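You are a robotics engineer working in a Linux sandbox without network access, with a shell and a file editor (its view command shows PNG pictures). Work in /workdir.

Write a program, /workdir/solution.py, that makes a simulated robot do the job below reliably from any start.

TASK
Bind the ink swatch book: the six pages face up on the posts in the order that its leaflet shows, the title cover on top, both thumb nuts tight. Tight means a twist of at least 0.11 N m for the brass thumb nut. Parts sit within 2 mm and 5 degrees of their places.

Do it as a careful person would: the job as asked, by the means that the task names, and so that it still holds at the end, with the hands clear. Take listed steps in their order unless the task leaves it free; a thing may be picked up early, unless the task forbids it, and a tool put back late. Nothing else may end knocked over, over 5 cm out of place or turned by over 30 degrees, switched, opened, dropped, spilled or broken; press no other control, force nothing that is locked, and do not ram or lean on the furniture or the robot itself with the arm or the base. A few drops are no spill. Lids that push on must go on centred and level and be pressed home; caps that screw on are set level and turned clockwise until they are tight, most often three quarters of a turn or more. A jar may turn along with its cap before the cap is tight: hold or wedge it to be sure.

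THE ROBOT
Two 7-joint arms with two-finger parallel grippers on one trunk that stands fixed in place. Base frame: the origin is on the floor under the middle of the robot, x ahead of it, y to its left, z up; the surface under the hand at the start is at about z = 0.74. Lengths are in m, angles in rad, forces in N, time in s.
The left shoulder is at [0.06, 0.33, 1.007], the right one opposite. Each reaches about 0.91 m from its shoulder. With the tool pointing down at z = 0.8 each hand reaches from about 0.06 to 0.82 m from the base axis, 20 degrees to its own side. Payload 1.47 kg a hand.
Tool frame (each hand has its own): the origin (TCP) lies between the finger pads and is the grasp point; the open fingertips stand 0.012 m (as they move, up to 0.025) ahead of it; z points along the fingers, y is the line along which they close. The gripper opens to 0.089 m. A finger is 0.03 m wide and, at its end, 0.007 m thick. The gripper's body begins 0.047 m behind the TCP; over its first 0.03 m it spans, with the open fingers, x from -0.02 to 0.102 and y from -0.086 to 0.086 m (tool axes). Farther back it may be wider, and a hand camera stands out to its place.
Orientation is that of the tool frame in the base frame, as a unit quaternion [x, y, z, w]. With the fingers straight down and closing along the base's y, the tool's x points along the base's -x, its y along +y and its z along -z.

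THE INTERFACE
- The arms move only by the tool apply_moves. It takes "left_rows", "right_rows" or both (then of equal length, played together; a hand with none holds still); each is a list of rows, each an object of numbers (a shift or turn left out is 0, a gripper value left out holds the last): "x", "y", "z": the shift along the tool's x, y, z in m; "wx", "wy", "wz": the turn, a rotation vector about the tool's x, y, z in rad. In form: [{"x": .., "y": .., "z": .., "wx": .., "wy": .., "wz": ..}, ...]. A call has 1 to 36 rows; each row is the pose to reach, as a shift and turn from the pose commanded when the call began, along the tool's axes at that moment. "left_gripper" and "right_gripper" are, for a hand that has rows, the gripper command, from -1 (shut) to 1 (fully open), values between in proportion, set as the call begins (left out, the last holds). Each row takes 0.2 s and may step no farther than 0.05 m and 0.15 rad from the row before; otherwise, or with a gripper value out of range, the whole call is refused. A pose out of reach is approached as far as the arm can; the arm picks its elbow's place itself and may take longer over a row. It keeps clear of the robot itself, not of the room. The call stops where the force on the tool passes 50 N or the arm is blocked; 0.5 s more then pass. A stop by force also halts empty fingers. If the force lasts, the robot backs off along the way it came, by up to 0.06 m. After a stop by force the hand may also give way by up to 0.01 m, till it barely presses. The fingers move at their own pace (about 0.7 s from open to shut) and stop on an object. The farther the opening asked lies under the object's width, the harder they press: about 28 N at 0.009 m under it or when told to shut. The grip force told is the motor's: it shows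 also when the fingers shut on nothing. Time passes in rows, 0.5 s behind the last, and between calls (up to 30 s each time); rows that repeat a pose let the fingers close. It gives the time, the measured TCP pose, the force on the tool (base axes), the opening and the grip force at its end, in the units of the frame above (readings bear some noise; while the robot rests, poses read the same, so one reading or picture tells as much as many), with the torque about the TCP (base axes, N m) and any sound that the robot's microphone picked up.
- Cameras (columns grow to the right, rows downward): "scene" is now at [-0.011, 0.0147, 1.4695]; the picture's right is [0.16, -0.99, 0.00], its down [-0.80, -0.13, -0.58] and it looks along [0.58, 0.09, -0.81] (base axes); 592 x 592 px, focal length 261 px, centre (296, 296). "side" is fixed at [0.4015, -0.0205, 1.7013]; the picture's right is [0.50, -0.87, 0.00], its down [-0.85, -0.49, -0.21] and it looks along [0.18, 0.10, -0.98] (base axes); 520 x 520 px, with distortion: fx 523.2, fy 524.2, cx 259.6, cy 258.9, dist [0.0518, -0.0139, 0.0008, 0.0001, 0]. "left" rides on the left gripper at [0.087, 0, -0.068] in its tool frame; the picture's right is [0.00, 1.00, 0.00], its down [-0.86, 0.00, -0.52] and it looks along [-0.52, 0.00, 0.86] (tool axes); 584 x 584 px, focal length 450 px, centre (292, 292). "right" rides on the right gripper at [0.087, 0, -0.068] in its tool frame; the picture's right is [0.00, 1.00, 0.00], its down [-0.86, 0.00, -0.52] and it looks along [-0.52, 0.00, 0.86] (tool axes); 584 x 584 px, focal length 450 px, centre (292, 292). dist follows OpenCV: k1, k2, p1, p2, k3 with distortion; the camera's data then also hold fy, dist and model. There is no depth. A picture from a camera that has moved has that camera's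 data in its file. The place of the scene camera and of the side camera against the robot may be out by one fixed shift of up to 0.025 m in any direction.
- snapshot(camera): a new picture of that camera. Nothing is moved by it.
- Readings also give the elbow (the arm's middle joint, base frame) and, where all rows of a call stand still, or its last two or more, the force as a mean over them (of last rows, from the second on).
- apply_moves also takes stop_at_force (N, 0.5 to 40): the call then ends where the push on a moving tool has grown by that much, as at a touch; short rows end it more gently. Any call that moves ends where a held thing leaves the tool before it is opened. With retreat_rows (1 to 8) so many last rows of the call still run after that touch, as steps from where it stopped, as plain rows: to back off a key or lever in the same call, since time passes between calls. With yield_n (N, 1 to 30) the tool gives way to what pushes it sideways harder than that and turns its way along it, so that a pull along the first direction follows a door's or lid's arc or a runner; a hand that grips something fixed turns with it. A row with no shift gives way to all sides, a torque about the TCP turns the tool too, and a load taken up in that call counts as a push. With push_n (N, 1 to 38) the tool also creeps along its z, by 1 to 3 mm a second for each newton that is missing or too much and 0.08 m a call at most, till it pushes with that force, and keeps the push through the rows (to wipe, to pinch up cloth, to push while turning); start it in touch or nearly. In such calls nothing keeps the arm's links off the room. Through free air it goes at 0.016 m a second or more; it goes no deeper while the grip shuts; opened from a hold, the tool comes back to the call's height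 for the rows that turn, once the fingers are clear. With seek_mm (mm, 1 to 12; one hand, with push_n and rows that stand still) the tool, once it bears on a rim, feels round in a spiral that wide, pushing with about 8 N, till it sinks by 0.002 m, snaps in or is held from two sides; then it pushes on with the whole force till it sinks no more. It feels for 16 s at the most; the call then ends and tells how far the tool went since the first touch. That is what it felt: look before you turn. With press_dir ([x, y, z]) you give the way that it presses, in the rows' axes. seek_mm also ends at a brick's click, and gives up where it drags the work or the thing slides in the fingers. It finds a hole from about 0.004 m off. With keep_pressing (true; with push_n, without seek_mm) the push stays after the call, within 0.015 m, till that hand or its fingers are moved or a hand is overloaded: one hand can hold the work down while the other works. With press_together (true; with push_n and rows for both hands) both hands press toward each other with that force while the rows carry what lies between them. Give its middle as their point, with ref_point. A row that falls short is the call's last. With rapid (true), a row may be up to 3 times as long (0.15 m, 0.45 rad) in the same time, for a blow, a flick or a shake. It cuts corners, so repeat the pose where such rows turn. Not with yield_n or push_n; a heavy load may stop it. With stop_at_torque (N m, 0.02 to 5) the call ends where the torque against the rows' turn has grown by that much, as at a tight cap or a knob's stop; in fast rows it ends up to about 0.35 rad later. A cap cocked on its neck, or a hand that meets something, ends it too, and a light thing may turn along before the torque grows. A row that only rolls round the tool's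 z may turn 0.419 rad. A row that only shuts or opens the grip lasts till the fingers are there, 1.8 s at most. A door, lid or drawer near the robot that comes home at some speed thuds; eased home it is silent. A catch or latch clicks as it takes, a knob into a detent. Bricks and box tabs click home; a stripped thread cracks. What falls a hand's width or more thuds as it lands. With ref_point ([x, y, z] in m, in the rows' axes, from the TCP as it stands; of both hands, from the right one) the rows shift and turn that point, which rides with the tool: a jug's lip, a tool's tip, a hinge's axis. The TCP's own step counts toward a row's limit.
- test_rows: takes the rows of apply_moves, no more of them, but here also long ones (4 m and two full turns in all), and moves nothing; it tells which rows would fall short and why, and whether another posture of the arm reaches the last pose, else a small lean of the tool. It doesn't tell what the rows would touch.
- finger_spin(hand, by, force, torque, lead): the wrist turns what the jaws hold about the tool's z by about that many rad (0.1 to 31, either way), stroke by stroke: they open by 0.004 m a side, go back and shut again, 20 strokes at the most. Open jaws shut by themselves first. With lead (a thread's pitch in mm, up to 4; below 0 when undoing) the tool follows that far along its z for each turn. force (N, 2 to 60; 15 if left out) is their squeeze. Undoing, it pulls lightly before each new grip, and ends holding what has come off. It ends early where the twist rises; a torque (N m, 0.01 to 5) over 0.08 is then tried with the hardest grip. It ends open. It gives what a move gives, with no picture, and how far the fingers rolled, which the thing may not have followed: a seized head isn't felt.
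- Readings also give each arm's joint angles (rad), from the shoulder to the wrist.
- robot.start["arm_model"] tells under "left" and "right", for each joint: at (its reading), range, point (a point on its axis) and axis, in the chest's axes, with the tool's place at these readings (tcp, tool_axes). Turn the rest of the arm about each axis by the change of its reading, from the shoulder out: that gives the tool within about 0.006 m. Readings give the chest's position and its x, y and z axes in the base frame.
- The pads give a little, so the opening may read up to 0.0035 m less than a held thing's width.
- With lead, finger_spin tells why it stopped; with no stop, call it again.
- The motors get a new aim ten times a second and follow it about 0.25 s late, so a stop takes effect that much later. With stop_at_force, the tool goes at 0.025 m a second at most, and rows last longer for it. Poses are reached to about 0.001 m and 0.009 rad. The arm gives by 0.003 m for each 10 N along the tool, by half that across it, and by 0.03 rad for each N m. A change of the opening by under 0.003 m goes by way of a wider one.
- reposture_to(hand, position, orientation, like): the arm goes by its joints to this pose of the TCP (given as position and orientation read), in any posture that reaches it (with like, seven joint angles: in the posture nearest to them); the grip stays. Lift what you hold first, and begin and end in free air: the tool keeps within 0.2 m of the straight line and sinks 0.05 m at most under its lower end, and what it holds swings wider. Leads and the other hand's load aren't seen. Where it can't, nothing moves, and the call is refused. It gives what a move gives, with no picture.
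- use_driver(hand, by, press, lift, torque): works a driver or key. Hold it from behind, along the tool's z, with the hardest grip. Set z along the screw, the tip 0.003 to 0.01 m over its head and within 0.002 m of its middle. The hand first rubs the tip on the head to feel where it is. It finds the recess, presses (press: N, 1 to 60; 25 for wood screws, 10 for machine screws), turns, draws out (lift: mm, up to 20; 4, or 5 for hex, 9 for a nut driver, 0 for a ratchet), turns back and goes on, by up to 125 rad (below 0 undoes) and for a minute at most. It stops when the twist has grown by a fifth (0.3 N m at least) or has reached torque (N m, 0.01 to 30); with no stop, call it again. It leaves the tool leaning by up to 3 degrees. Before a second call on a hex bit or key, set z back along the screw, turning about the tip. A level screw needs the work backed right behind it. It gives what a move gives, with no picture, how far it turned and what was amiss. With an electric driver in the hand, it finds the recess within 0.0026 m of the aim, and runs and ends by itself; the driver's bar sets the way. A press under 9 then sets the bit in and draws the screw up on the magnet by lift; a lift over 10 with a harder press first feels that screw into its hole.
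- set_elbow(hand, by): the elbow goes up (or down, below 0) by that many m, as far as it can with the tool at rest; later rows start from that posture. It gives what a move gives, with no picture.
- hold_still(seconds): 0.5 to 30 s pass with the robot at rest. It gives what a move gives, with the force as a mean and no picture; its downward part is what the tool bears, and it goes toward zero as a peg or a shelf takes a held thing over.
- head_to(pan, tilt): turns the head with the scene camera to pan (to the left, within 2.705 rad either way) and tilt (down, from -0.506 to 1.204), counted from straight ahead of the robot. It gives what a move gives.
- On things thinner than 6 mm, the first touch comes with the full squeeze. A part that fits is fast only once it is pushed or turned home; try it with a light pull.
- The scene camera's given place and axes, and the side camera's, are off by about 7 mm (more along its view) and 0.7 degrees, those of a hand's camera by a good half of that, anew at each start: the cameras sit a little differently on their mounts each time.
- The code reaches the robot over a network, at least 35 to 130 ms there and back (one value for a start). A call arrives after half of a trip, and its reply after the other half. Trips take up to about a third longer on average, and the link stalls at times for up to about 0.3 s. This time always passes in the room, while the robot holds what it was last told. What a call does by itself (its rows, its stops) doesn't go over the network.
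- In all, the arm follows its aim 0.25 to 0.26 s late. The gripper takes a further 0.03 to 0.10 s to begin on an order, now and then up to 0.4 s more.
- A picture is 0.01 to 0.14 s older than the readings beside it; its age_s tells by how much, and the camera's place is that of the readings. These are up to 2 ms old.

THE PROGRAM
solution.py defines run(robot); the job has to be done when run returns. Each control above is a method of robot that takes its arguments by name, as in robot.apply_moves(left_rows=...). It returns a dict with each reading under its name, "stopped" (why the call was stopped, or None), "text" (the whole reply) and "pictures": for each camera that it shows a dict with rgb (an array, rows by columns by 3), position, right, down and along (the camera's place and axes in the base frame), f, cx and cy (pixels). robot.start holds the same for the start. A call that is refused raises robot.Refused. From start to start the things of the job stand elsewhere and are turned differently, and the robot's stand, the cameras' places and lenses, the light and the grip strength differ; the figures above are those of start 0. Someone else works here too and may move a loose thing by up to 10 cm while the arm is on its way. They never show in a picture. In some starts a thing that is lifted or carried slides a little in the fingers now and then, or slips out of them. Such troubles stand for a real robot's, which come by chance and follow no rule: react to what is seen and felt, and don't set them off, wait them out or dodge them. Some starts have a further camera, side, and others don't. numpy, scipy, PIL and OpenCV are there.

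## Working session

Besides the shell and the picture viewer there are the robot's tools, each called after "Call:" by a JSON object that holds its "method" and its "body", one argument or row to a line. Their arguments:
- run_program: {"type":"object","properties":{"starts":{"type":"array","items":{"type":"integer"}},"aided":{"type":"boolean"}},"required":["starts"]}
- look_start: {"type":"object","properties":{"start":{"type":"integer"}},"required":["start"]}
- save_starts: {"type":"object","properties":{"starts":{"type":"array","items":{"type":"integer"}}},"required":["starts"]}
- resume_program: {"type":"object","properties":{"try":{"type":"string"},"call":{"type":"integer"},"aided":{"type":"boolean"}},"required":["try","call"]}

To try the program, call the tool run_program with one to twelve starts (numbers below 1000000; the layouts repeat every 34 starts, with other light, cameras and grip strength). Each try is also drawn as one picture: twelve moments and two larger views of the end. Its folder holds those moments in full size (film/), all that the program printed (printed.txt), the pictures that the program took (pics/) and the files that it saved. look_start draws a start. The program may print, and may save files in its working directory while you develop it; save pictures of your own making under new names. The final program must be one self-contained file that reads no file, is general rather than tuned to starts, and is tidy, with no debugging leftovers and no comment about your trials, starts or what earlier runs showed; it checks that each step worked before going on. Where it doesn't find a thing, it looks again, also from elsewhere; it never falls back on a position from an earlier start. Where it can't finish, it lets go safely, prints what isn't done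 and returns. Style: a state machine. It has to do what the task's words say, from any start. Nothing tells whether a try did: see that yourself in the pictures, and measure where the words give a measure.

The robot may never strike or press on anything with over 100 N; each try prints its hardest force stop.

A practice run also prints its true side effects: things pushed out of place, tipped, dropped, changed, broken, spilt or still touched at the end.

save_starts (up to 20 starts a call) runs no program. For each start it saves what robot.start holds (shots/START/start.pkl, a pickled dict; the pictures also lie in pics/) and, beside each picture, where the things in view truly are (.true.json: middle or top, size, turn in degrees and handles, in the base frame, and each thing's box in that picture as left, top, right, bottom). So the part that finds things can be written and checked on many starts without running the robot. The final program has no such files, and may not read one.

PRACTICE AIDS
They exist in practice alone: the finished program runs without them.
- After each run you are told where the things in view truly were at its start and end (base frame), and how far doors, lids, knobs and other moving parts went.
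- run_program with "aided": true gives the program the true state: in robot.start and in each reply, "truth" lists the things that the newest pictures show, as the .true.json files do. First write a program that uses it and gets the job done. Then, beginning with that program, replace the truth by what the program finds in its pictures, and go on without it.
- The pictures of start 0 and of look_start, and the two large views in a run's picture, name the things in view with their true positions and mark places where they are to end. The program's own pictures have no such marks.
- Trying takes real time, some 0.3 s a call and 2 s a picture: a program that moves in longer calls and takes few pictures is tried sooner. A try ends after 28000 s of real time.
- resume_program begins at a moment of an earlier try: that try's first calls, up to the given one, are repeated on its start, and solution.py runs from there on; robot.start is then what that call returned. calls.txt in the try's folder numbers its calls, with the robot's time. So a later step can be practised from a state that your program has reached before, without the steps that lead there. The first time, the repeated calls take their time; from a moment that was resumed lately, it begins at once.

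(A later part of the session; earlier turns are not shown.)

```bash
cd /workdir; cat src/h_binder.py
```

```text
# ---------------------------------------------------------------- the job
State = enum.Enum("State", """
    STAND_BY SURVEY READ_LEAFLET CALIBRATE_HAND CHOOSE
    FIND_SHEET PICK_SHEET PUSH_SHEET THREAD_SHEET BACK_OFF LAY_SHEET_DOWN CHECK_SHEET PRESS_SHEET FIND_POSTS
    FIND_NUT PICK_NUT LAY_NUT_DOWN SET_NUT SPIN_NUT TIGHTEN FIND_BOOK NEST_BOOK
    INSPECT RECOVER GIVE_UP CLEAR""")
MOST_TRIES = 20                            # of one state for one part
MOST_KNOCKS = 3                            # moves that end at the robot's own limit of force
HOVER = 0.035
TOUCH = 3.5                                # N, the push at which a careful move ends
PUSH = 8.0                                 # N, the most with which a sheet is pushed along
THREADING_ASIDE = np.vstack([np.zeros((2, 3)), 0.0012 * ring(4)])       # where to aim, try by try
BOOK_FELT = 0.7                            # N; a nut that weighs more has the book hanging on it
NUT_CAUGHT = 0.0013                        # so far down a post, a nut slides on by itself
SQUEEZE = 0.012                            # how much less than a thing's width the fingers are told to close to
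Strokes = collections.namedtuple("Strokes", "count angle step torque")  # step is a row's turn; the torque ends them
RUNNING = Strokes(6, STROKE, 0.13, NUT_TORQUE)
WRINGING = Strokes(12, 0.55, 0.017, 2 * NUT_TORQUE)


class Binder(Worker):
    """The state machine. Each state is the method of its name, and returns the state that follows."""

    def __init__(self, robot):
        super().__init__(robot)
        self.order = None                  # the names of the sheets, from the bottom up
        self.calibrated = []
        self.seated = [False, False]       # for each post, whether its nut has been run down
        self.tight = [False, False]
        self.job = None                    # the name of the sheet, or the index of the post, that is being worked on
        self.nut = None                    # the loose nut that is meant for that post
        self.grip = None                   # the pose of the held thing in the tool frame
        self.width = None
        self.rest_pitch = None             # the tool's pitch at which the held nut is to be laid down
        self.posts_seen_by = None
        self.book_in_doubt = False         # whether it may have been tipped out of its nest
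        self.title = None                  # the pose in which its title cover was then seen
        self.failed = []                   # tool poses of grasps that did not hold
        self.pushed = []                   # pushes that the sheet has had where it lies
        self.tries = collections.Counter()         # of each state for each job
        self.lately = collections.Counter()        # of each state since the part was chosen or last picked up
        self.knocks = 0
        self.trouble = None

    def run(self):
        state = State.STAND_BY
        while state:
            state = self.step(state)

    def step(self, state):
        self.tries[state, self.job] += 1
        self.lately[state] += 1
        if self.tries[state, self.job] > MOST_TRIES * (3 if state in (State.CHOOSE, State.RECOVER) else 1):
            self.trouble = f"{state.name} was tried too often" + (f" (last: {self.trouble})" if self.trouble else "")
            state = State.GIVE_UP
        try:
            return getattr(self, state.name.lower())()
        except Exception as trouble:       # a Trouble, a refused call or a failed fit: the hand is made safe alike
            self.trouble = trouble
            return {State.GIVE_UP: State.CLEAR, State.CLEAR: None}.get(state, State.RECOVER)

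    def start_afresh(self):
        self.failed, self.pushed = [], []
        self.lately.clear()

    # ------------------------------------------------------------ getting to know the table
    def stand_by(self):
        for hand, spot in zip(self.rig.hands, OVERVIEW_SPOTS):
            if not hand.reposture(overview_pose(*spot)):
                raise Trouble("an arm does not get over the table")
        return State.SURVEY

    def survey(self):
        scene, views, covers = self.scene, [], []
        for view in self.overviews():
            views.append(view)
            sheets = self.sheets_in(view)
            scene.sheets.update(sheets)
            if sheets:
                covers += filter(None, [find_cover(view, level(view.on_level(view.centre, cover_level(sheets))), 0.75)])
            if len(views) > 1 and covers and len(scene.sheets) > len(INKS):
                break
        if not covers or len(scene.sheets) < 3:
            raise Trouble("the kit is not to be seen")
        scene.set_board(max(covers, key=lambda cover: cover.support))
        scene.leaflet_foot = leaflet_foot(views, scene.board)
        for hand in self.hands:
            hand.parking.p[1] = scene.board.p[1] + hand.side * (BOARD_SIZE[0] / 2 + 0.05)
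        for view in views:
            self.note_nuts(view)
        return State.CHOOSE

    def read_leaflet(self):
        plane = self.scene.leaflet(LEAFLET_LEAN) @ Pose([0, 0.18, 0])
        for yaw, hand in itertools.product((30, 50, 15), self.hands):
            R = downward(hand.side * yaw * DEG, 15 * DEG, hand.side * 30 * DEG)
            pose = aim(plane.place([0, 0.045, 0]), 0.58, R)
            if self.scene.effort(hand, pose) < math.inf:
                self.use(hand)
                self.go(pose, MAX_OPENING)
                inks = read_leaflet(hand.look(), plane)
                if inks:
                    self.order = inks + [TITLE]
                    return State.CHOOSE
        raise Trouble("the leaflet can't be read")

    def calibrate_hand(self):
        scene = self.scene
        self.use(next(hand for hand in self.hands if hand not in self.calibrated))
        sheets = self.calibrate()
        guess = sheets and level([*scene.cover.pose.p[:2], cover_level(sheets)], scene.cover.pose.yaw)
        cover = guess and self.measure_cover(guess, ON_A_LEVEL)
        if not cover:
            raise Trouble("the camera can't be calibrated")
        shift = scene.cover.pose.p - cover.pose.p if self.calibrated else np.zeros(3)
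        if not self.calibrated:
            scene.set_board(cover)
        self.hand.shift_frame(shift)
        for name, sheet in sheets.items():
            scene.sheets[name] = Sheet(name, sheet.pose.shifted(shift))
        self.calibrated.append(self.hand)
        for sheet in scene.sheets.values():
            scene.put_riser_under(sheet)
        return State.CHOOSE

    def choose(self):
        scene = self.scene
        self.start_afresh()
        if self.order is None:
            return State.READ_LEAFLET
        if len(self.calibrated) < len(self.hands):
            return State.CALIBRATE_HAND
        if len(scene.bound) < len(self.order):
            self.job = self.order[len(scene.bound)]
            return State.PICK_SHEET if self.job in scene.sheets else State.FIND_SHEET
        if self.book_in_doubt:
            return State.FIND_BOOK
        if not all(self.seated):
            self.job = self.seated.index(False)
            return State.SPIN_NUT if scene.on_post[self.job] else State.FIND_NUT
        if not all(self.tight):
            self.job = self.tight.index(False)
            return State.TIGHTEN
        return State.INSPECT

    # ------------------------------------------------------------ the sheets
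    def find_sheet(self):
        scene = self.scene
        last = scene.sheets.pop(self.job, None)
        near = (last or scene.cover).pose.p
        views = itertools.chain(self.looks_at(near, 0.27, [(180, -25)]),
                                self.looks_at(near, 0.22, [(90, -25), (270, -25)]), self.overviews(near))
        for view in views:
            scene.sheets.update(self.sheets_in(view, self.job))
            sheet = scene.sheets.get(self.job)
            if sheet:
                if last is None or gap(sheet.pose, last.pose) > 0.015:
                    self.failed, self.pushed = [], []
                return State.CHECK_SHEET if scene.threaded(sheet) else State.PICK_SHEET
        raise Trouble(f"the {self.job} sheet is not to be seen")

    def pick_sheet(self):
        scene, name = self.scene, self.job
        daring = self.lately[State.PUSH_SHEET] > 2
        grasp = plan_sheet_grasp(scene, scene.sheets[name], self.hands, self.failed, daring)
        if grasp is None or len(self.failed) > 1:
            self.trouble = f"the {name} sheet can't be grasped where it lies"
            return State.PUSH_SHEET if self.lately[State.FIND_SHEET] else State.FIND_SHEET
        self.use(grasp.hand)
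        hand = self.hand
        self.go(grasp.pose.raised(HOVER), grasp.opening)
        view = hand.look()
        sheet = refit_sheet(name, scene.sheets[name].pose, [view], 0.55 if self.lately[State.FIND_SHEET] == 0 else 0.3)
        if sheet is None or sheet.read_name(view) not in (name, None):
            self.failed.append(grasp.pose)
            return State.FIND_SHEET
        scene.sheets[name] = sheet
        if not self.tries[State.FIND_SHEET, name]:
            scene.put_riser_under(sheet)
        first, grasp = grasp, plan_sheet_grasp(scene, sheet, [hand], self.failed, daring, grasp.pose)
        if grasp is None or gap(grasp.pose, first.pose) > 0.02:
            return State.PICK_SHEET
        if not self.close_on(grasp):
            return State.FIND_SHEET
        self.grip = hand.pose.inverse() @ scene.sheets.pop(name).pose
        self.failed.append(grasp.pose)
        hand.travel(hand.pose.raised(0.03))
        self.see_held_sheet()
        self.start_afresh()
        return State.THREAD_SHEET

    def push_sheet(self):
        """Push a sheet that has fallen badly to where it can be grasped."""
        self.failed = []
        least = min(0.012 * (self.lately[State.PUSH_SHEET] - 3), 0.04)
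        push = plan_push(self.scene, self.scene.sheets[self.job], self.hands, self.pushed, least)
        if push is None:
            return State.FIND_SHEET
        self.pushed.append(push)
        self.use(push.hand)
        hand = self.hand
        self.go(push.pose.raised(HOVER), 0.0)
        hand.lower(push.pose.raised(-0.003 * push.touch), TOUCH, 0.008)
        if hand.pose.p[2] < push.pose.p[2] + 0.002:
            start = hand.pose.raised(-0.0008 * push.touch)
            hand.move(start, start.shifted(push.shift), step=0.004, stop_at_force=PUSH)
            hand.move(hand.pose.shifted(0.4 * (start.p - hand.pose.p)), step=0.004, stop_at_force=PUSH)
        hand.travel(hand.pose.raised(HOVER))
        return State.FIND_SHEET

    def close_on(self, grasp):
        """Go down to a grasp and close the fingers. Returns whether they hold a thing of the right width."""
        hand = self.hand
        opening = grasp.opening if abs(grasp.opening - hand.opening) > 0.003 else None
        hand.travel(grasp.pose.raised(HOVER / 2), opening=opening)
        hand.lower(grasp.pose.raised(-0.006 * grasp.touch), TOUCH, 0.008)
        if hand.pose.p[2] < grasp.pose.p[2] + 0.004:
            hand.set_opening(grasp.width - SQUEEZE)
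            if hand.holds(grasp.width):
                self.width = grasp.width
                return True
            hand.set_opening(grasp.opening)
        self.failed.append(grasp.pose)
        hand.travel(hand.pose.raised(HOVER))
        return False

    def see_held_sheet(self):
        """Take a picture and bring the grip up to date. Returns the sheet's pose."""
        view = self.hand.look()
        guesses = [view.tool @ self.grip @ level([x, 0, 0], yaw)
                   for x in (0, -0.01, 0.01) for yaw in (0, -0.2, 0.2, -0.35, 0.35)]
        fits = (refit_sheet(self.job, guess, [view], 0.3) for guess in guesses)
        sheet = next(filter(None, fits), None) if self.hand.holds(self.width) else None
        if sheet is None:
            raise Trouble(f"the {self.job} sheet is not seen in the hand")
        self.grip = view.tool.inverse() @ sheet.pose
        return sheet.pose

    def sheet_load(self):
        x, y, z = sheet_size(self.job)
        return self.grip.place(grid(np.linspace(-x / 2, x / 2, 5), [-y / 2, y / 2], [-z]))

    def thread_sheet(self):
        scene, hand, name = self.scene, self.hand, self.job
        holes = HOLES - UP * sheet_size(name)[2]
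        posts = np.array([scene.post(0), scene.post(1)])
        aside = THREADING_ASIDE[self.lately[State.BACK_OFF] % len(THREADING_ASIDE)]
        for over in (TRAVEL_GAP, 0.003, 0.003, 0.003, 0.003):
            seat = threading_pose(scene, hand, name, self.grip, self.width)[1]
            if seat is None:
                return State.LAY_SHEET_DOWN
            above = seat.raised(scene.post_top + over - (seat @ self.grip).place(holes)[:, 2].min())
            self.go(above.shifted(aside), load=self.sheet_load())
            miss = self.see_held_sheet().place(holes) - posts - aside
            if over < TRAVEL_GAP and np.linalg.norm(miss[:, :2], axis=1).max() < 0.0008:
                break
        seat = threading_pose(scene, hand, name, self.grip, self.width)[1] or seat
        stopped = hand.lower(seat.shifted(aside), TOUCH, 0.02)
        if not hand.holds(self.width):
            raise Trouble(stopped)
        if stopped and (hand.pose @ self.grip).place(holes)[:, 2].max() > scene.post_top - 0.003:
            return State.BACK_OFF
        self.let_go()
        return State.CHECK_SHEET

    def back_off(self):
        """Lift a sheet whose holes have missed the posts."""
        self.hand.travel(self.hand.pose.raised(TRAVEL_GAP))
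        self.see_held_sheet()
        return State.THREAD_SHEET if self.lately[State.BACK_OFF] < len(THREADING_ASIDE) else State.LAY_SHEET_DOWN

    def let_go(self):
        """Open the fingers, note where the held thing now is, and rise."""
        hand = self.hand
        self.note_held_thing()
        hand.set_opening(self.width + SQUEEZE)
        hand.travel(hand.pose.raised(HOVER))

    def note_held_thing(self):
        """Hand the held thing back to the scene, at the place under the hand."""
        pose, self.grip = self.hand.pose @ self.grip, None
        if self.job in self.order:
            fall = self.scene.heights(pose.p) - sheet_size(self.job)[2]
            self.scene.sheets[self.job] = Sheet(self.job, pose.raised(-fall))
        else:
            self.nut = Nut(pose.raised(NUT_FOOT - self.scene.heights(pose.p)))
            self.scene.nuts.append(self.nut)

    def lay_sheet_down(self):
        pose = sheet_rest_pose(self.scene, self.hand, self.job, self.grip, self.width)
        if pose is None:
            pose = self.hand.pose.raised(-self.scene.heights(self.hand.pose.place(self.sheet_load())).min())
        self.go(pose.raised(0.015), load=self.sheet_load())
        self.hand.lower(pose, TOUCH)
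        self.let_go()
        return State.FIND_POSTS if self.lately[State.BACK_OFF] > 1 else State.FIND_SHEET

    def check_sheet(self):
        """Make sure that the right sheet lies flat on the stack, with the posts through its holes."""
< truncated lines 302-335 >
...self.scene
        spot = scene.seat(self.job).place(HOLES.mean(axis=0) * 0.8)
        options = [(0.6 * rank + abs(pitch) / 20, hand, downward(scene.cover.pose.yaw + yaw * DEG, pitch * DEG))
                   for (rank, hand), yaw, pitch in itertools.product(enumerate(self.hands), (90, 270), (0, -10, -20))]

        def assess(hand, R):
            pose = Pose(spot - R[:, 2] * tip_reach(0), R)
            return scene.effort(hand, pose), (hand, pose)
        hand, pose = cheapest(options, assess)
        self.use(hand)
        self.go(pose.raised(POST_HEIGHT + 0.005), 0.0)
        hand.lower(pose.raised(-0.002), 6)
        hand.travel(pose.raised(POST_HEIGHT + 0.07))
        return State.CHECK_SHEET

    # ------------------------------------------------------------ the nuts
    def find_nut(self):
        scene = self.scene
        searches = itertools.chain(self.looks_at(self.nut.pose.p, 0.3, [(180, -25)]) if self.nut else [],
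                                   self.overviews(self.nut and self.nut.pose.p))
        while True:
            tip = scene.post(self.job)
            for guess in sorted(scene.nuts, key=lambda nut: (nut is not self.nut, np.linalg.norm(nut.pose.p - tip))):
                nut = self.measure_loose_nut(guess.pose.p)
                scene.nuts.remove(guess)
                post = nut and scene.post_under(nut)
                if post is not None:
                    scene.on_post[post], self.nut = scene.on_post[post] or nut, None
                    return State.CHOOSE
                if nut:
                    same = scene.nuts_near(nut.pose.p, 1.3 * NUT_RADIUS)
                    scene.nuts = [nut] + [other for other in scene.nuts if other not in same]
                    self.nut = nut
                    return State.PICK_NUT
                if guess is self.nut:
                    break
            view = next(searches, None)
            if view is None:
                raise Trouble("no loose nut is to be seen")
            self.note_nuts(view)

    def pick_nut(self):
        scene, nut = self.scene, self.nut
        grasp = (plan_nut_grasp(scene, nut, self.hands, self.job, self.failed)
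                 or plan_nut_rescue(scene, nut, self.hands, self.failed))
        if grasp is None:
            self.trouble = "a nut can't be grasped where it lies"
            self.nut = next((other for other in scene.nuts if other is not nut), nut)
            return State.FIND_NUT
        self.use(grasp.hand)
        hand = self.hand
        if self.tries[State.PICK_NUT, self.job] == 1 or self.posts_seen_by is not hand:
            slack = SHIFTED if self.tries[State.SET_NUT, self.job] else HARDLY_MOVED
            cover, self.posts_seen_by = self.measure_cover(scene.cover.pose, slack, scene.stack), hand
            if cover is None:
                self.book_in_doubt = True
                return State.CHOOSE
            scene.cover = cover
        self.go(grasp.pose.raised(HOVER), grasp.opening)
        view = hand.look()
        seen = best_nut([nut.pose], [view], (0.005, 0.005, 0.00003, 0.002, 0.002, 0.002))
        if seen.support < 0.5 / (1 + len(self.failed)):
            self.failed.append(grasp.pose)
            return State.FIND_NUT
        if not self.close_on(grasp._replace(pose=grasp.pose.shifted(seen.pose.p - nut.pose.p))):
            self.note_nuts(view, 1.3 * NUT_RADIUS)
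            return State.FIND_NUT
        view = hand.look()
        held = best_nut([seen.pose], [view], (0.002, 0.002, 0.00003, 0.002, 0.002, 0.002))
        self.grip = view.tool.inverse() @ (held if held.support > 0.5 else seen).pose
        self.rest_pitch = grasp.then
        scene.nuts.remove(nut)
        hand.travel(hand.pose.raised(0.03))
        if not hand.holds(self.width):
            raise Trouble("the nut has slipped out of the fingers")
        self.lately.clear()
        return State.SET_NUT if grasp.then is None else State.LAY_NUT_DOWN

    def see_held_nut(self):
        """Take a picture and bring the grip up to date. Returns the nut's pose."""
        view = self.hand.look()
        last = view.tool @ self.grip
        nut = best_nut([last], [view], (0.0002, 0.0002, 0.0002, 0.002, 0.002, 0.002))
        if nut.support < 0.55 or np.linalg.norm(nut.pose.p - last.p) > 0.0008:
            starts = [last.shifted(view.tool.R[:, 0] * x - UP * z)
                      for x in (-0.003, 0, 0.003) for z in (0, 0.002, 0.004)]
            nut = best_nut(starts, [view], (0.0002, 0.0002, 0.002, 0.02, 0.02, 0.02), last)
            self.grip = view.tool.inverse() @ nut.pose
        if nut.support < 0.4 or not self.hand.holds(self.width):
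            self.grip = view.tool.inverse() @ last
            raise Trouble("the nut is not seen in the hand")
        return view.tool @ self.grip

    def nut_load(self):
        return self.grip.p + 1.1 * NUT_RADIUS * np.vstack([np.eye(3), -np.eye(3)])

    def lay_nut_down(self):
        upright = np.clip(upright_pitch(self.grip.R[:, 2]), -60 * DEG, 20 * DEG)
        pitch = upright if self.rest_pitch is None else self.rest_pitch
        pose = nut_rest_pose(self.scene, self.hand, self.grip, pitch)[1]
        if pose is None:
            pose = self.hand.pose.raised(-self.scene.heights(self.hand.pose.place(self.nut_load())).min())
        self.go(pose.raised(0.015), load=self.nut_load())
        self.hand.lower(pose.raised(-0.003), TOUCH, 0.012)
        self.let_go()
        return State.FIND_NUT

    def set_nut(self):
        """Lower the nut on to its post. Once it has caught it is not moved again: the loose book would come along."""
        scene, hand, index = self.scene, self.hand, self.job
        tries = self.lately[State.SET_NUT]
        tip = scene.post(index) + THREADING_ASIDE[(tries - 1) % len(THREADING_ASIDE)]
        pose = nut_on_post_pose(scene, hand, index, self.grip, -0.2 * NUT_SLIDE)[1]
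        if pose is None:
            return State.LAY_NUT_DOWN
        for over in (TRAVEL_GAP, 0.003, 0.003, 0.003, 0.003):
            R = swing(pose.R @ self.grip.R[:, 2], UP) @ pose.R
            pose = Pose(tip + UP * NUT_FOOT - R @ self.grip.p, R)
            self.go(pose.raised(over), load=self.nut_load())
            miss = self.see_held_nut().place(-UP * NUT_FOOT) - tip
            if over < TRAVEL_GAP and np.linalg.norm(miss[:2]) < 0.0007:
                break
        borne = hand.lower(pose.raised(-2 * NUT_SLIDE), TOUCH, 0.02)
        with contextlib.suppress(Trouble):
            self.see_held_nut()
        sunk = tip[2] + NUT_FOOT - (hand.pose @ self.grip).p[2]
        self.book_in_doubt |= not borne or sunk < 0.7 * NUT_SLIDE
        if not borne or sunk < NUT_CAUGHT:
            hand.travel(hand.pose.raised(TRAVEL_GAP))
            if hand.weigh() < BOOK_FELT:
                if borne and tries < len(THREADING_ASIDE):
                    return State.SET_NUT
                self.posts_seen_by = None
                return State.LAY_NUT_DOWN
            hand.lower(pose.raised(-NUT_SLIDE), TOUCH, 0.02)
        self.let_go()
        scene.nuts.remove(self.nut)
        scene.on_post[index] = Nut(Pose(scene.post(index) + UP * (NUT_FOOT - NUT_SLIDE)))
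        return State.CHOOSE

    def reach_round_nut(self):
        """Put the open fingers round the nut on the post. Returns the tool's axes, or None if no nut is there."""
        scene, index = self.scene, self.job
        plan = plan_turning(scene, self.hands, scene.on_post[index].pose.p)
        if plan is None:
            raise Trouble("a post is out of reach")
        hand, R = plan
        self.use(hand)
        self.go(round_nut(scene.on_post[index].pose.p, R).raised(0.02), NUT_OPENING)
        self.nut, scene.on_post[index] = scene.on_post[index], self.nut_on_post(index, [hand.look()])
        if scene.on_post[index] is None:
            self.seated[index], self.book_in_doubt = False, True
            scene.nuts.append(self.nut)
            return None
        self.nut = None
        if hand.lower(round_nut(scene.on_post[index].pose.p, R), 4):
            raise Trouble("the fingers don't get round a nut")
        return R

    def turn_by_strokes(self, R, way):
        """Turn the nut with the whole arm, pressing lightly. Returns why the turning was stopped, or None."""
        hand, middle = self.hand, self.scene.on_post[self.job].pose.p

        def arc(end, step):
            start = turn_vector(hand.pose.R @ R.T)[2]
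            angles = np.linspace(start, end, int(abs(end - start) / step) + 2)
            return [round_nut(middle, R, angle) for angle in angles[1:]]
        for _ in range(way.count):
            if hand.play(arc(way.angle / 2, RUNNING.step)):
                raise Trouble("the fingers don't get round a nut")
            hand.set_opening(2 * NUT_RADIUS - SQUEEZE)
            if not hand.holds(2 * NUT_RADIUS):
                raise Trouble("the fingers don't hold the nut")
            stopped = hand.play(arc(-way.angle / 2, way.step), stop_at_torque=way.torque,
                                push_n=3, press_dir=(-hand.pose.R[2]).tolist())
            hand.set_opening(NUT_OPENING)
            if stopped:
                return stopped
            middle = middle - UP * way.angle / (2 * math.pi) * THREAD_PITCH_MM / 1000
        return None

    def spin_nut(self):
        """Run the nut down: with the wrist alone if the hand can stand upright over it."""
        R, hand = self.reach_round_nut(), self.hand
        if R is None:
            return State.CHOOSE
        if slope(-R[:, 2]) < DEG:
            stopped = hand.act("finger_spin", hand=hand.name, by=31.0, force=15,
                               torque=NUT_TORQUE, lead=THREAD_PITCH_MM)["stopped"]
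        else:
            stopped = self.turn_by_strokes(R, RUNNING)
        self.seated[self.job] = "torque" in (stopped or "")
        hand.travel(hand.pose.raised(0.02))
        return State.CHOOSE

    def tighten(self):
        """With both nuts run down, turn this one till the twist at the wrist says that it is tight.

        Then wring it on as far as the grip allows, for a margin over the wrist's noisy reading.
        """
        R, hand = self.reach_round_nut(), self.hand
        if R is None:
            return State.CHOOSE
        if "torque" in (self.turn_by_strokes(R, RUNNING) or ""):
            self.turn_by_strokes(R, WRINGING)
            self.tight[self.job] = True
        hand.travel(hand.pose.raised(0.02))
        return State.CHOOSE

    # ------------------------------------------------------------ the book as a whole
    def find_book(self):
        """See by its title cover whether the book lies in its nest, which holds it while a nut is turned."""
        scene = self.scene
        seat = scene.nest.raised(scene.stack)
        pitch = -8 * (self.tries[State.FIND_BOOK, self.job] % 3)
        views = list(self.looks_at(seat.p, 0.22, [(90, pitch), (180, pitch), (270, pitch)]))
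        found = filter(None, (find_sheets(view, [seat], 0.1, [TITLE]).get(TITLE) for view in views))
        title = refit_sheet(TITLE, next(found, Sheet(TITLE, seat)).pose, views)
        if title is None:
            raise Trouble("the book is not to be seen")
        self.title, off = title.pose, title.pose.p - seat.p
        if title.pose.tilt > 1.3 * DEG or np.linalg.norm(off[:2]) > 0.003 or off[2] > 0.003:
            return State.NEST_BOOK
        self.book_in_doubt = False
        return State.CHOOSE

    def nest_book(self):
        """Take the book lightly by its sides, and slide it to where it drops into its nest."""
        scene = self.scene
        plan = plan_nesting(scene, self.hands, self.title)
        if plan is None:
            raise Trouble("the book can't be grasped where it lies")
        hand, grasp, goal = plan
        self.use(hand)
        self.go(grasp.raised(HOVER), BOOK_OPENING)
        if hand.lower(grasp, TOUCH, 0.012):
            raise Trouble("the fingers don't get round the book")
        hand.set_opening(COVER_SIZE[1] - SQUEEZE / 2)
        hand.move(goal, step=0.002, stop_at_force=TOUCH)
        hand.set_opening(BOOK_OPENING)
        hand.travel(hand.pose.raised(HOVER))
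        scene.cover.pose, self.posts_seen_by = scene.nest, None
        return State.FIND_BOOK

    # ------------------------------------------------------------ the end
    def inspect(self):
        """Make sure that both nuts sit right down on the title cover."""
        scene = self.scene
        top = scene.cover.pose.raised(scene.stack).p
        views = list(self.looks_at(top, 0.19, [(90, 0), (180, 0), (270, 0)]))
        for index in (0, 1):
            nut = self.nut_on_post(index, views)
            if nut is None or nut.pose.p[2] > top[2] + NUT_FOOT + 0.002:
                self.seated[index] = self.tight[index] = False
        return State.CLEAR if all(self.tight) else State.CHOOSE

    def recover(self):
        """Get the hand free, and go on from what it still holds."""
        hand = self.hand
        if self.grip is not None and not hand.holds(self.width):
            self.note_held_thing()
        if self.grip is None and hand.read("grip_force") > 5:
            hand.set_opening(hand.opening + SQUEEZE)
        height = max(0.0, hand.parking.p[2] - hand.pose.p[2])
        if isinstance(self.trouble, Stuck):
            hand.move(hand.pose.raised(height))
            hand.reposture(hand.parking)
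        elif not ("blocked" in str(self.trouble) and hand.reposture(hand.pose.raised(min(height, JOINT_SAG)))):
            hand.move(hand.pose.raised(min(height, 0.03)))
        self.knocks += "passed its limit" in str(self.trouble)
        if self.knocks >= MOST_KNOCKS:
            return State.GIVE_UP
        if self.scene.cover is None:
            return State.STAND_BY
        if self.grip is not None and self.job in self.order:
            return State.THREAD_SHEET if self.lately[State.RECOVER] < 3 else State.LAY_SHEET_DOWN
        if self.grip is not None:
            return State.SET_NUT if self.lately[State.RECOVER] < 3 and self.rest_pitch is None else State.LAY_NUT_DOWN
        if self.order and self.job in self.order[len(self.scene.bound):]:
            return State.FIND_SHEET
        self.book_in_doubt |= self.job in (0, 1) and self.scene.on_post[self.job] is not None
        return State.CHOOSE

    def give_up(self):
        sheets = [name for name in self.order or (*INKS, TITLE) if name not in self.scene.bound]
        print(f"Not done ({self.trouble}). Sheets not bound: {', '.join(sheets) or 'none'}.",
              f"Nuts not tight: {self.tight.count(False)}.")
        if self.grip is not None and self.job in self.order:
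            self.lay_sheet_down()
        elif self.grip is not None:
            self.lay_nut_down()
        return State.CLEAR

    def clear(self):
        if self.hand.read("grip_force") > 5:
            self.hand.set_opening(self.hand.opening + SQUEEZE)
        for hand in self.hands:
            self.park(hand)


def run(robot):
    Binder(robot).run()
```

```bash
cd /workdir; sed -n 298,340p src/h_binder.py; cat src/g_work.py
```

```text
        return State.FIND_POSTS if self.lately[State.BACK_OFF] > 1 else State.FIND_SHEET

    def check_sheet(self):
        """Make sure that the right sheet lies flat on the stack, with the posts through its holes."""
        scene, name = self.scene, self.job
        seat, presses = scene.seat(name), self.lately[State.PRESS_SHEET]
        here = [self.hand.look()] if np.linalg.norm(self.hand.pose.p - seat.p) < 0.09 else []
        views = itertools.chain(here, self.looks_at(seat.p, 0.17, [(90, -10), (270, -10)]))
        fits = ((refit_sheet(name, guess, [view]), view) for view in views for guess in (seat, scene.sheets[name].pose))
        clear = ((sheet, view) for sheet, view in fits
                 if sheet and sheet.support > CLEARLY_SEEN and sheet.read_name(view) in (name, None))
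        sheet, view = next(clear, (None, None))
        if sheet is None or not scene.threaded(sheet):
            return State.FIND_SHEET
        scene.sheets[name] = sheet
        high = (sheet.pose.place(HOLES) - seat.place(HOLES))[:, 2].max()
        if high > (0.005 if presses else 0.0022) or sheet.pose.tilt > 2.5 * DEG:
            return State.PRESS_SHEET if presses < 2 + self.lately[State.PUSH_SHEET] else State.PICK_SHEET
        posts = refit_cover(scene.cover.pose, [view], SHIFTED, scene.stack + sheet.size[2])
        doubt = posts.support < 0.65 or gap(posts.pose, scene.cover.pose) > 0.003 or self.lately[State.BACK_OFF] > 1
        if doubt and not self.lately[State.FIND_POSTS]:
            return State.FIND_POSTS
        scene.bound.append(scene.sheets.pop(name).name)
        return State.CHOOSE

    def find_posts(self):
        """Measure anew where the posts stand, since the board may have been shifted."""
        scene = self.scene
        threaded = scene.threaded(scene.sheets[self.job])
        cover = self.measure_cover(scene.cover.pose, SHIFTED, scene.stack + threaded * sheet_size(self.job)[2])
        if cover is None:
            raise Trouble("the posts are not to be seen")
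        scene.cover = cover
        return State.CHECK_SHEET if threaded else State.FIND_SHEET

    def press_sheet(self):
        """Push a sheet that hangs on the posts down with the shut fingers, between the posts."""
        scene = self.scene
        spot = scene.seat(self.job).place(HOLES.mean(axis=0) * 0.8)
        options = [(0.6 * rank + abs(pitch) / 20, hand, downward(scene.cover.pose.yaw + yaw * DEG, pitch * DEG))
                   for (rank, hand), yaw, pitch in itertools.product(enumerate(self.hands), (90, 270), (0, -10, -20))]

        def assess(hand, R):


# ---------------------------------------------------------------- getting about and looking
OVERVIEW_SPOTS = ((0.6, 0.2), (0.6, -0.2), (0.6, 0.0), (0.72, 0.3), (0.72, -0.3), (0.5, 0.3), (0.5, -0.3), (0.5, 0.0))
CALIBRATION_VIEWS = ((90, 0, 0), (90, -28, 2), (180, -15, 1), (270, 0, 2), (270, -28, 0))       # yaw, pitch, which page
NO_LOAD = np.zeros((0, 3))


def overview_pose(x, y):
    """The tool pose for a picture of this spot from high above, with the wrist well ahead of the shoulder."""
    pitch = np.interp(x, [0.5, 0.6, 0.72], [-8, -18, -33]) * DEG
    return aim(np.array([x, y, TABLE_GUESS]), 0.47, downward(math.pi, pitch))


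class Worker:
    """Takes the hands about over the table and keeps the scene up to date from their pictures."""

    def __init__(self, robot):
        self.rig = Rig(robot)
        self.scene = Scene()
        self.hand = self.rig.hands[0]

    @property
    def hands(self):
        return [self.hand, self.hand.other]

    def go(self, goal, opening=None, load=NO_LOAD):
        """Take the working hand to a pose, with a load given as points in the tool frame."""
        scene, hand = self.scene, self.hand
        openings = (hand.opening, hand.opening if opening is None else opening)
        points = np.vstack([finger_points(round(each, 3)) for each in openings] + [BODY_POINTS, load])
        ends = scene.cover and elbow_may_stray(scene, hand, goal) and route_by_joints(scene, hand, goal, points)
        if ends:
            if gap(hand.pose, ends[0]) > 0.002:
                hand.travel(ends[0])
            if not hand.reposture(ends[1]):
                hand.reposture(ends[1], legs=3)
        corners = route(scene, hand, goal, points) if scene.cover else [goal]
        if opening is not None and len(corners) > 1 and hand.pose.p[2] < corners[0].p[2] - 0.01:
            hand.travel(corners.pop(0))
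        hand.travel(*corners, opening=opening)

    def park(self, hand):
        if gap(hand.pose, hand.parking) > 0.02:
            self.hand = hand
            self.go(hand.parking)

    def use(self, hand):
        """Make this hand the working one, with the other out of its way."""
        self.park(hand.other)
        self.hand = hand

    def look_at(self, target, distance, yaw, pitch=0.0, hands=None):
        """A picture of a place, from about that yaw and pitch of the tool; None if no hand gets there."""
        found = viewpoint(self.scene, hands or self.hands, target, distance, yaw, pitch)
        if found is None:
            return None
        self.use(found[0])
        self.go(found[1], MAX_OPENING)
        return self.hand.look()

    def looks_at(self, target, distance, angles, hands=None):
        """Pictures of a place, taken one by one as they are asked for; angles are yaws and pitches in degrees."""
        for yaw, pitch in angles:
            view = self.look_at(target, distance, yaw * DEG, pitch * DEG, hands)
            if view:
                yield view

    def overviews(self, near=None):
        """Pictures from high over the table, taken one by one as they are asked for."""
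        spots = list(OVERVIEW_SPOTS)
        if near is not None:
            spots.sort(key=lambda spot: np.linalg.norm(near[:2] - spot) + abs(spot[0] - 0.6))
        for x, y in spots:
            hand, pose = min(self.hands, key=lambda hand: abs(hand.parking.p[1] - y)), overview_pose(x, y)
            if gap(hand.pose, pose) < 0.01:
                yield hand.look()
            elif self.scene.cover is None or self.scene.effort(hand, pose) < math.inf:
                self.use(hand)
                self.go(pose, MAX_OPENING)
                yield hand.look()

    def sheets_in(self, view, lost=None):
        """The loose sheets in a picture. One that is lost is also sought leaning on the posts."""
        scene = self.scene
        z = (scene.board.p[2] if scene.cover else TABLE_GUESS + BOARD_SIZE[2]) + RISER_SIZE[2]
        middle = view.on_level(view.centre, z)
        sheets = list(find_sheets(view, [level(middle)], 1.6 * np.linalg.norm(middle - view.camera.p)).values())
        if lost:
            slopes = [scene.cover.pose @ Pose(UP * 0.6 * POST_HEIGHT, turn(35 * DEG * axis)) for axis in ring(8)]
            sheets += find_sheets(view, slopes, 0.2, [lost]).values()
        return {sheet.name: sheet for sheet in sorted(sheets, key=lambda sheet: sheet.support)
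                if sheet.name not in scene.bound and abs(sheet.pose.p[2] - z) < 0.045}

    def note_nuts(self, view, apart=0.02):
        """Add to the scene what looks like a loose nut from above, if it is so far apart from the known ones."""
        scene = self.scene
        for spot in brass_spots(view, scene.board.p[2] + NUT_DISC / 2):
            x, y, _ = scene.board.local(spot)
            posts = view.on_level(view.pixels([scene.post(0), scene.post(1)]), spot[2])
            new = np.linalg.norm(posts - spot, axis=1).min() > 0.02 and not scene.nuts_near(spot, apart)
            if new and y < scene.leaflet_foot and abs(x) < BOARD_SIZE[0] / 2 + 0.2:
                scene.nuts.append(Nut(Pose(spot)))

    def calibrate(self):
        """Fit the working hand's camera mount to pictures of the pages nearest to it. Returns them, or None."""
        hand = self.hand
        pages = sorted((sheet for sheet in self.scene.sheets.values() if sheet.name != TITLE),
                       key=lambda sheet: -sheet.pose.p[1] * hand.side)[:3]
        pages.sort(key=lambda sheet: sheet.pose.p[1])
        views = [view for yaw, pitch, k in CALIBRATION_VIEWS
                 for view in self.looks_at(pages[k % len(pages)].pose.p, 0.22, [(yaw, pitch)], [hand])]
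        sheets, matches = {}, []
        for view in reversed(views):
            for name, seen in self.sheets_in(view).items():
                sheet = sheets.setdefault(name, Sheet(name, seen.pose))
                if gap(seen.pose, sheet.pose) < 0.025:
                    matches.append(Match(seen, view, 2))
                    matches[-1].part = sheet
        if len({match.view for match in matches}) < 4:
            return None
        before, parts = hand.mount_error, list(sheets.values())
        adjust(parts, matches, (40, 20, 10, 5, 3, 2, 1), hand)
        for part in parts:
            if part.pose.tilt < 3 * DEG:
                part.anchor, part.slack = level(part.pose.p, part.pose.yaw), np.array(ON_A_LEVEL)
        for reach in (3, 2, 2):
            matches = [Match(match.part, match.view, reach) for match in matches]
            adjust(parts, matches, (reach, 0.5 * reach, 0.3 * reach), hand)
        if np.median([part.support for part in parts]) < 0.8 or gap(hand.mount_error, Pose(np.zeros(3))) > 0.02:
            hand.mount_error = before
            return None
        return sheets

    def measure_cover(self, guess, slack, stack=0.0):
        """The back cover and its posts as close pictures of the working hand show them near a guessed pose, or None."""
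        views, away = [], 180 + 90 * self.hand.side
        angles = [(away, 0), (180, -5), (-away, 0), (away, -25)]
        bare = [nut is None for nut in self.scene.on_post]
        for view in self.looks_at(guess.raised(stack).p, 0.19, angles, [self.hand]):
            views.append(view)
            if len(views) > 1:
                first = None if stack else find_cover(views[0], guess, 0.2) or find_cover(view, guess, 0.2)
                cover = refit_cover(first.pose if first else guess, views, slack, stack, bare)
                if cover.support > 0.65:
                    return cover
        return None

    def measure_loose_nut(self, near):
        """The nut near a place, with its pose settled on what it lies on where it is flat; None if there is none."""
        views, nut = [], None
        for view in self.looks_at(near, 0.17, [(60, 0), (180, 0), (300, 0), (120, -25), (240, -25)]):
            spots = brass_spots(view, near[2])
            if not views and not any(np.linalg.norm(spot - near) < 0.03 for spot in spots):
                return None
            views.append(view)
            nut = measure_nut(views, near) if len(views) > 2 else None
            if nut:
                break
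        if nut and abs(nut.axis[2]) > math.cos(9 * DEG):
            up = UP * np.sign(nut.axis[2])
            excess = self.scene.heights(nut.pose.p) - nut_height(slope(up))
            nut.pose = Pose(nut.pose.p - UP * excess * (abs(excess) < 0.0015), upright_along(up))
        return nut

    def nut_on_post(self, index, views):
        """The nut that these pictures show on a post, at whatever height, or None."""
        tip = self.scene.post(index)
        lowest = self.scene.stack - POST_HEIGHT + NUT_FOOT
        nut = best_nut([Pose(tip + UP * z) for z in np.arange(lowest, NUT_FOOT + 0.001, 0.002)], views,
                       (0.0006, 0.0006, 0.02, 0.01, 0.01, 0.01), Pose(tip))
        return nut if nut.support > 0.45 else None
```

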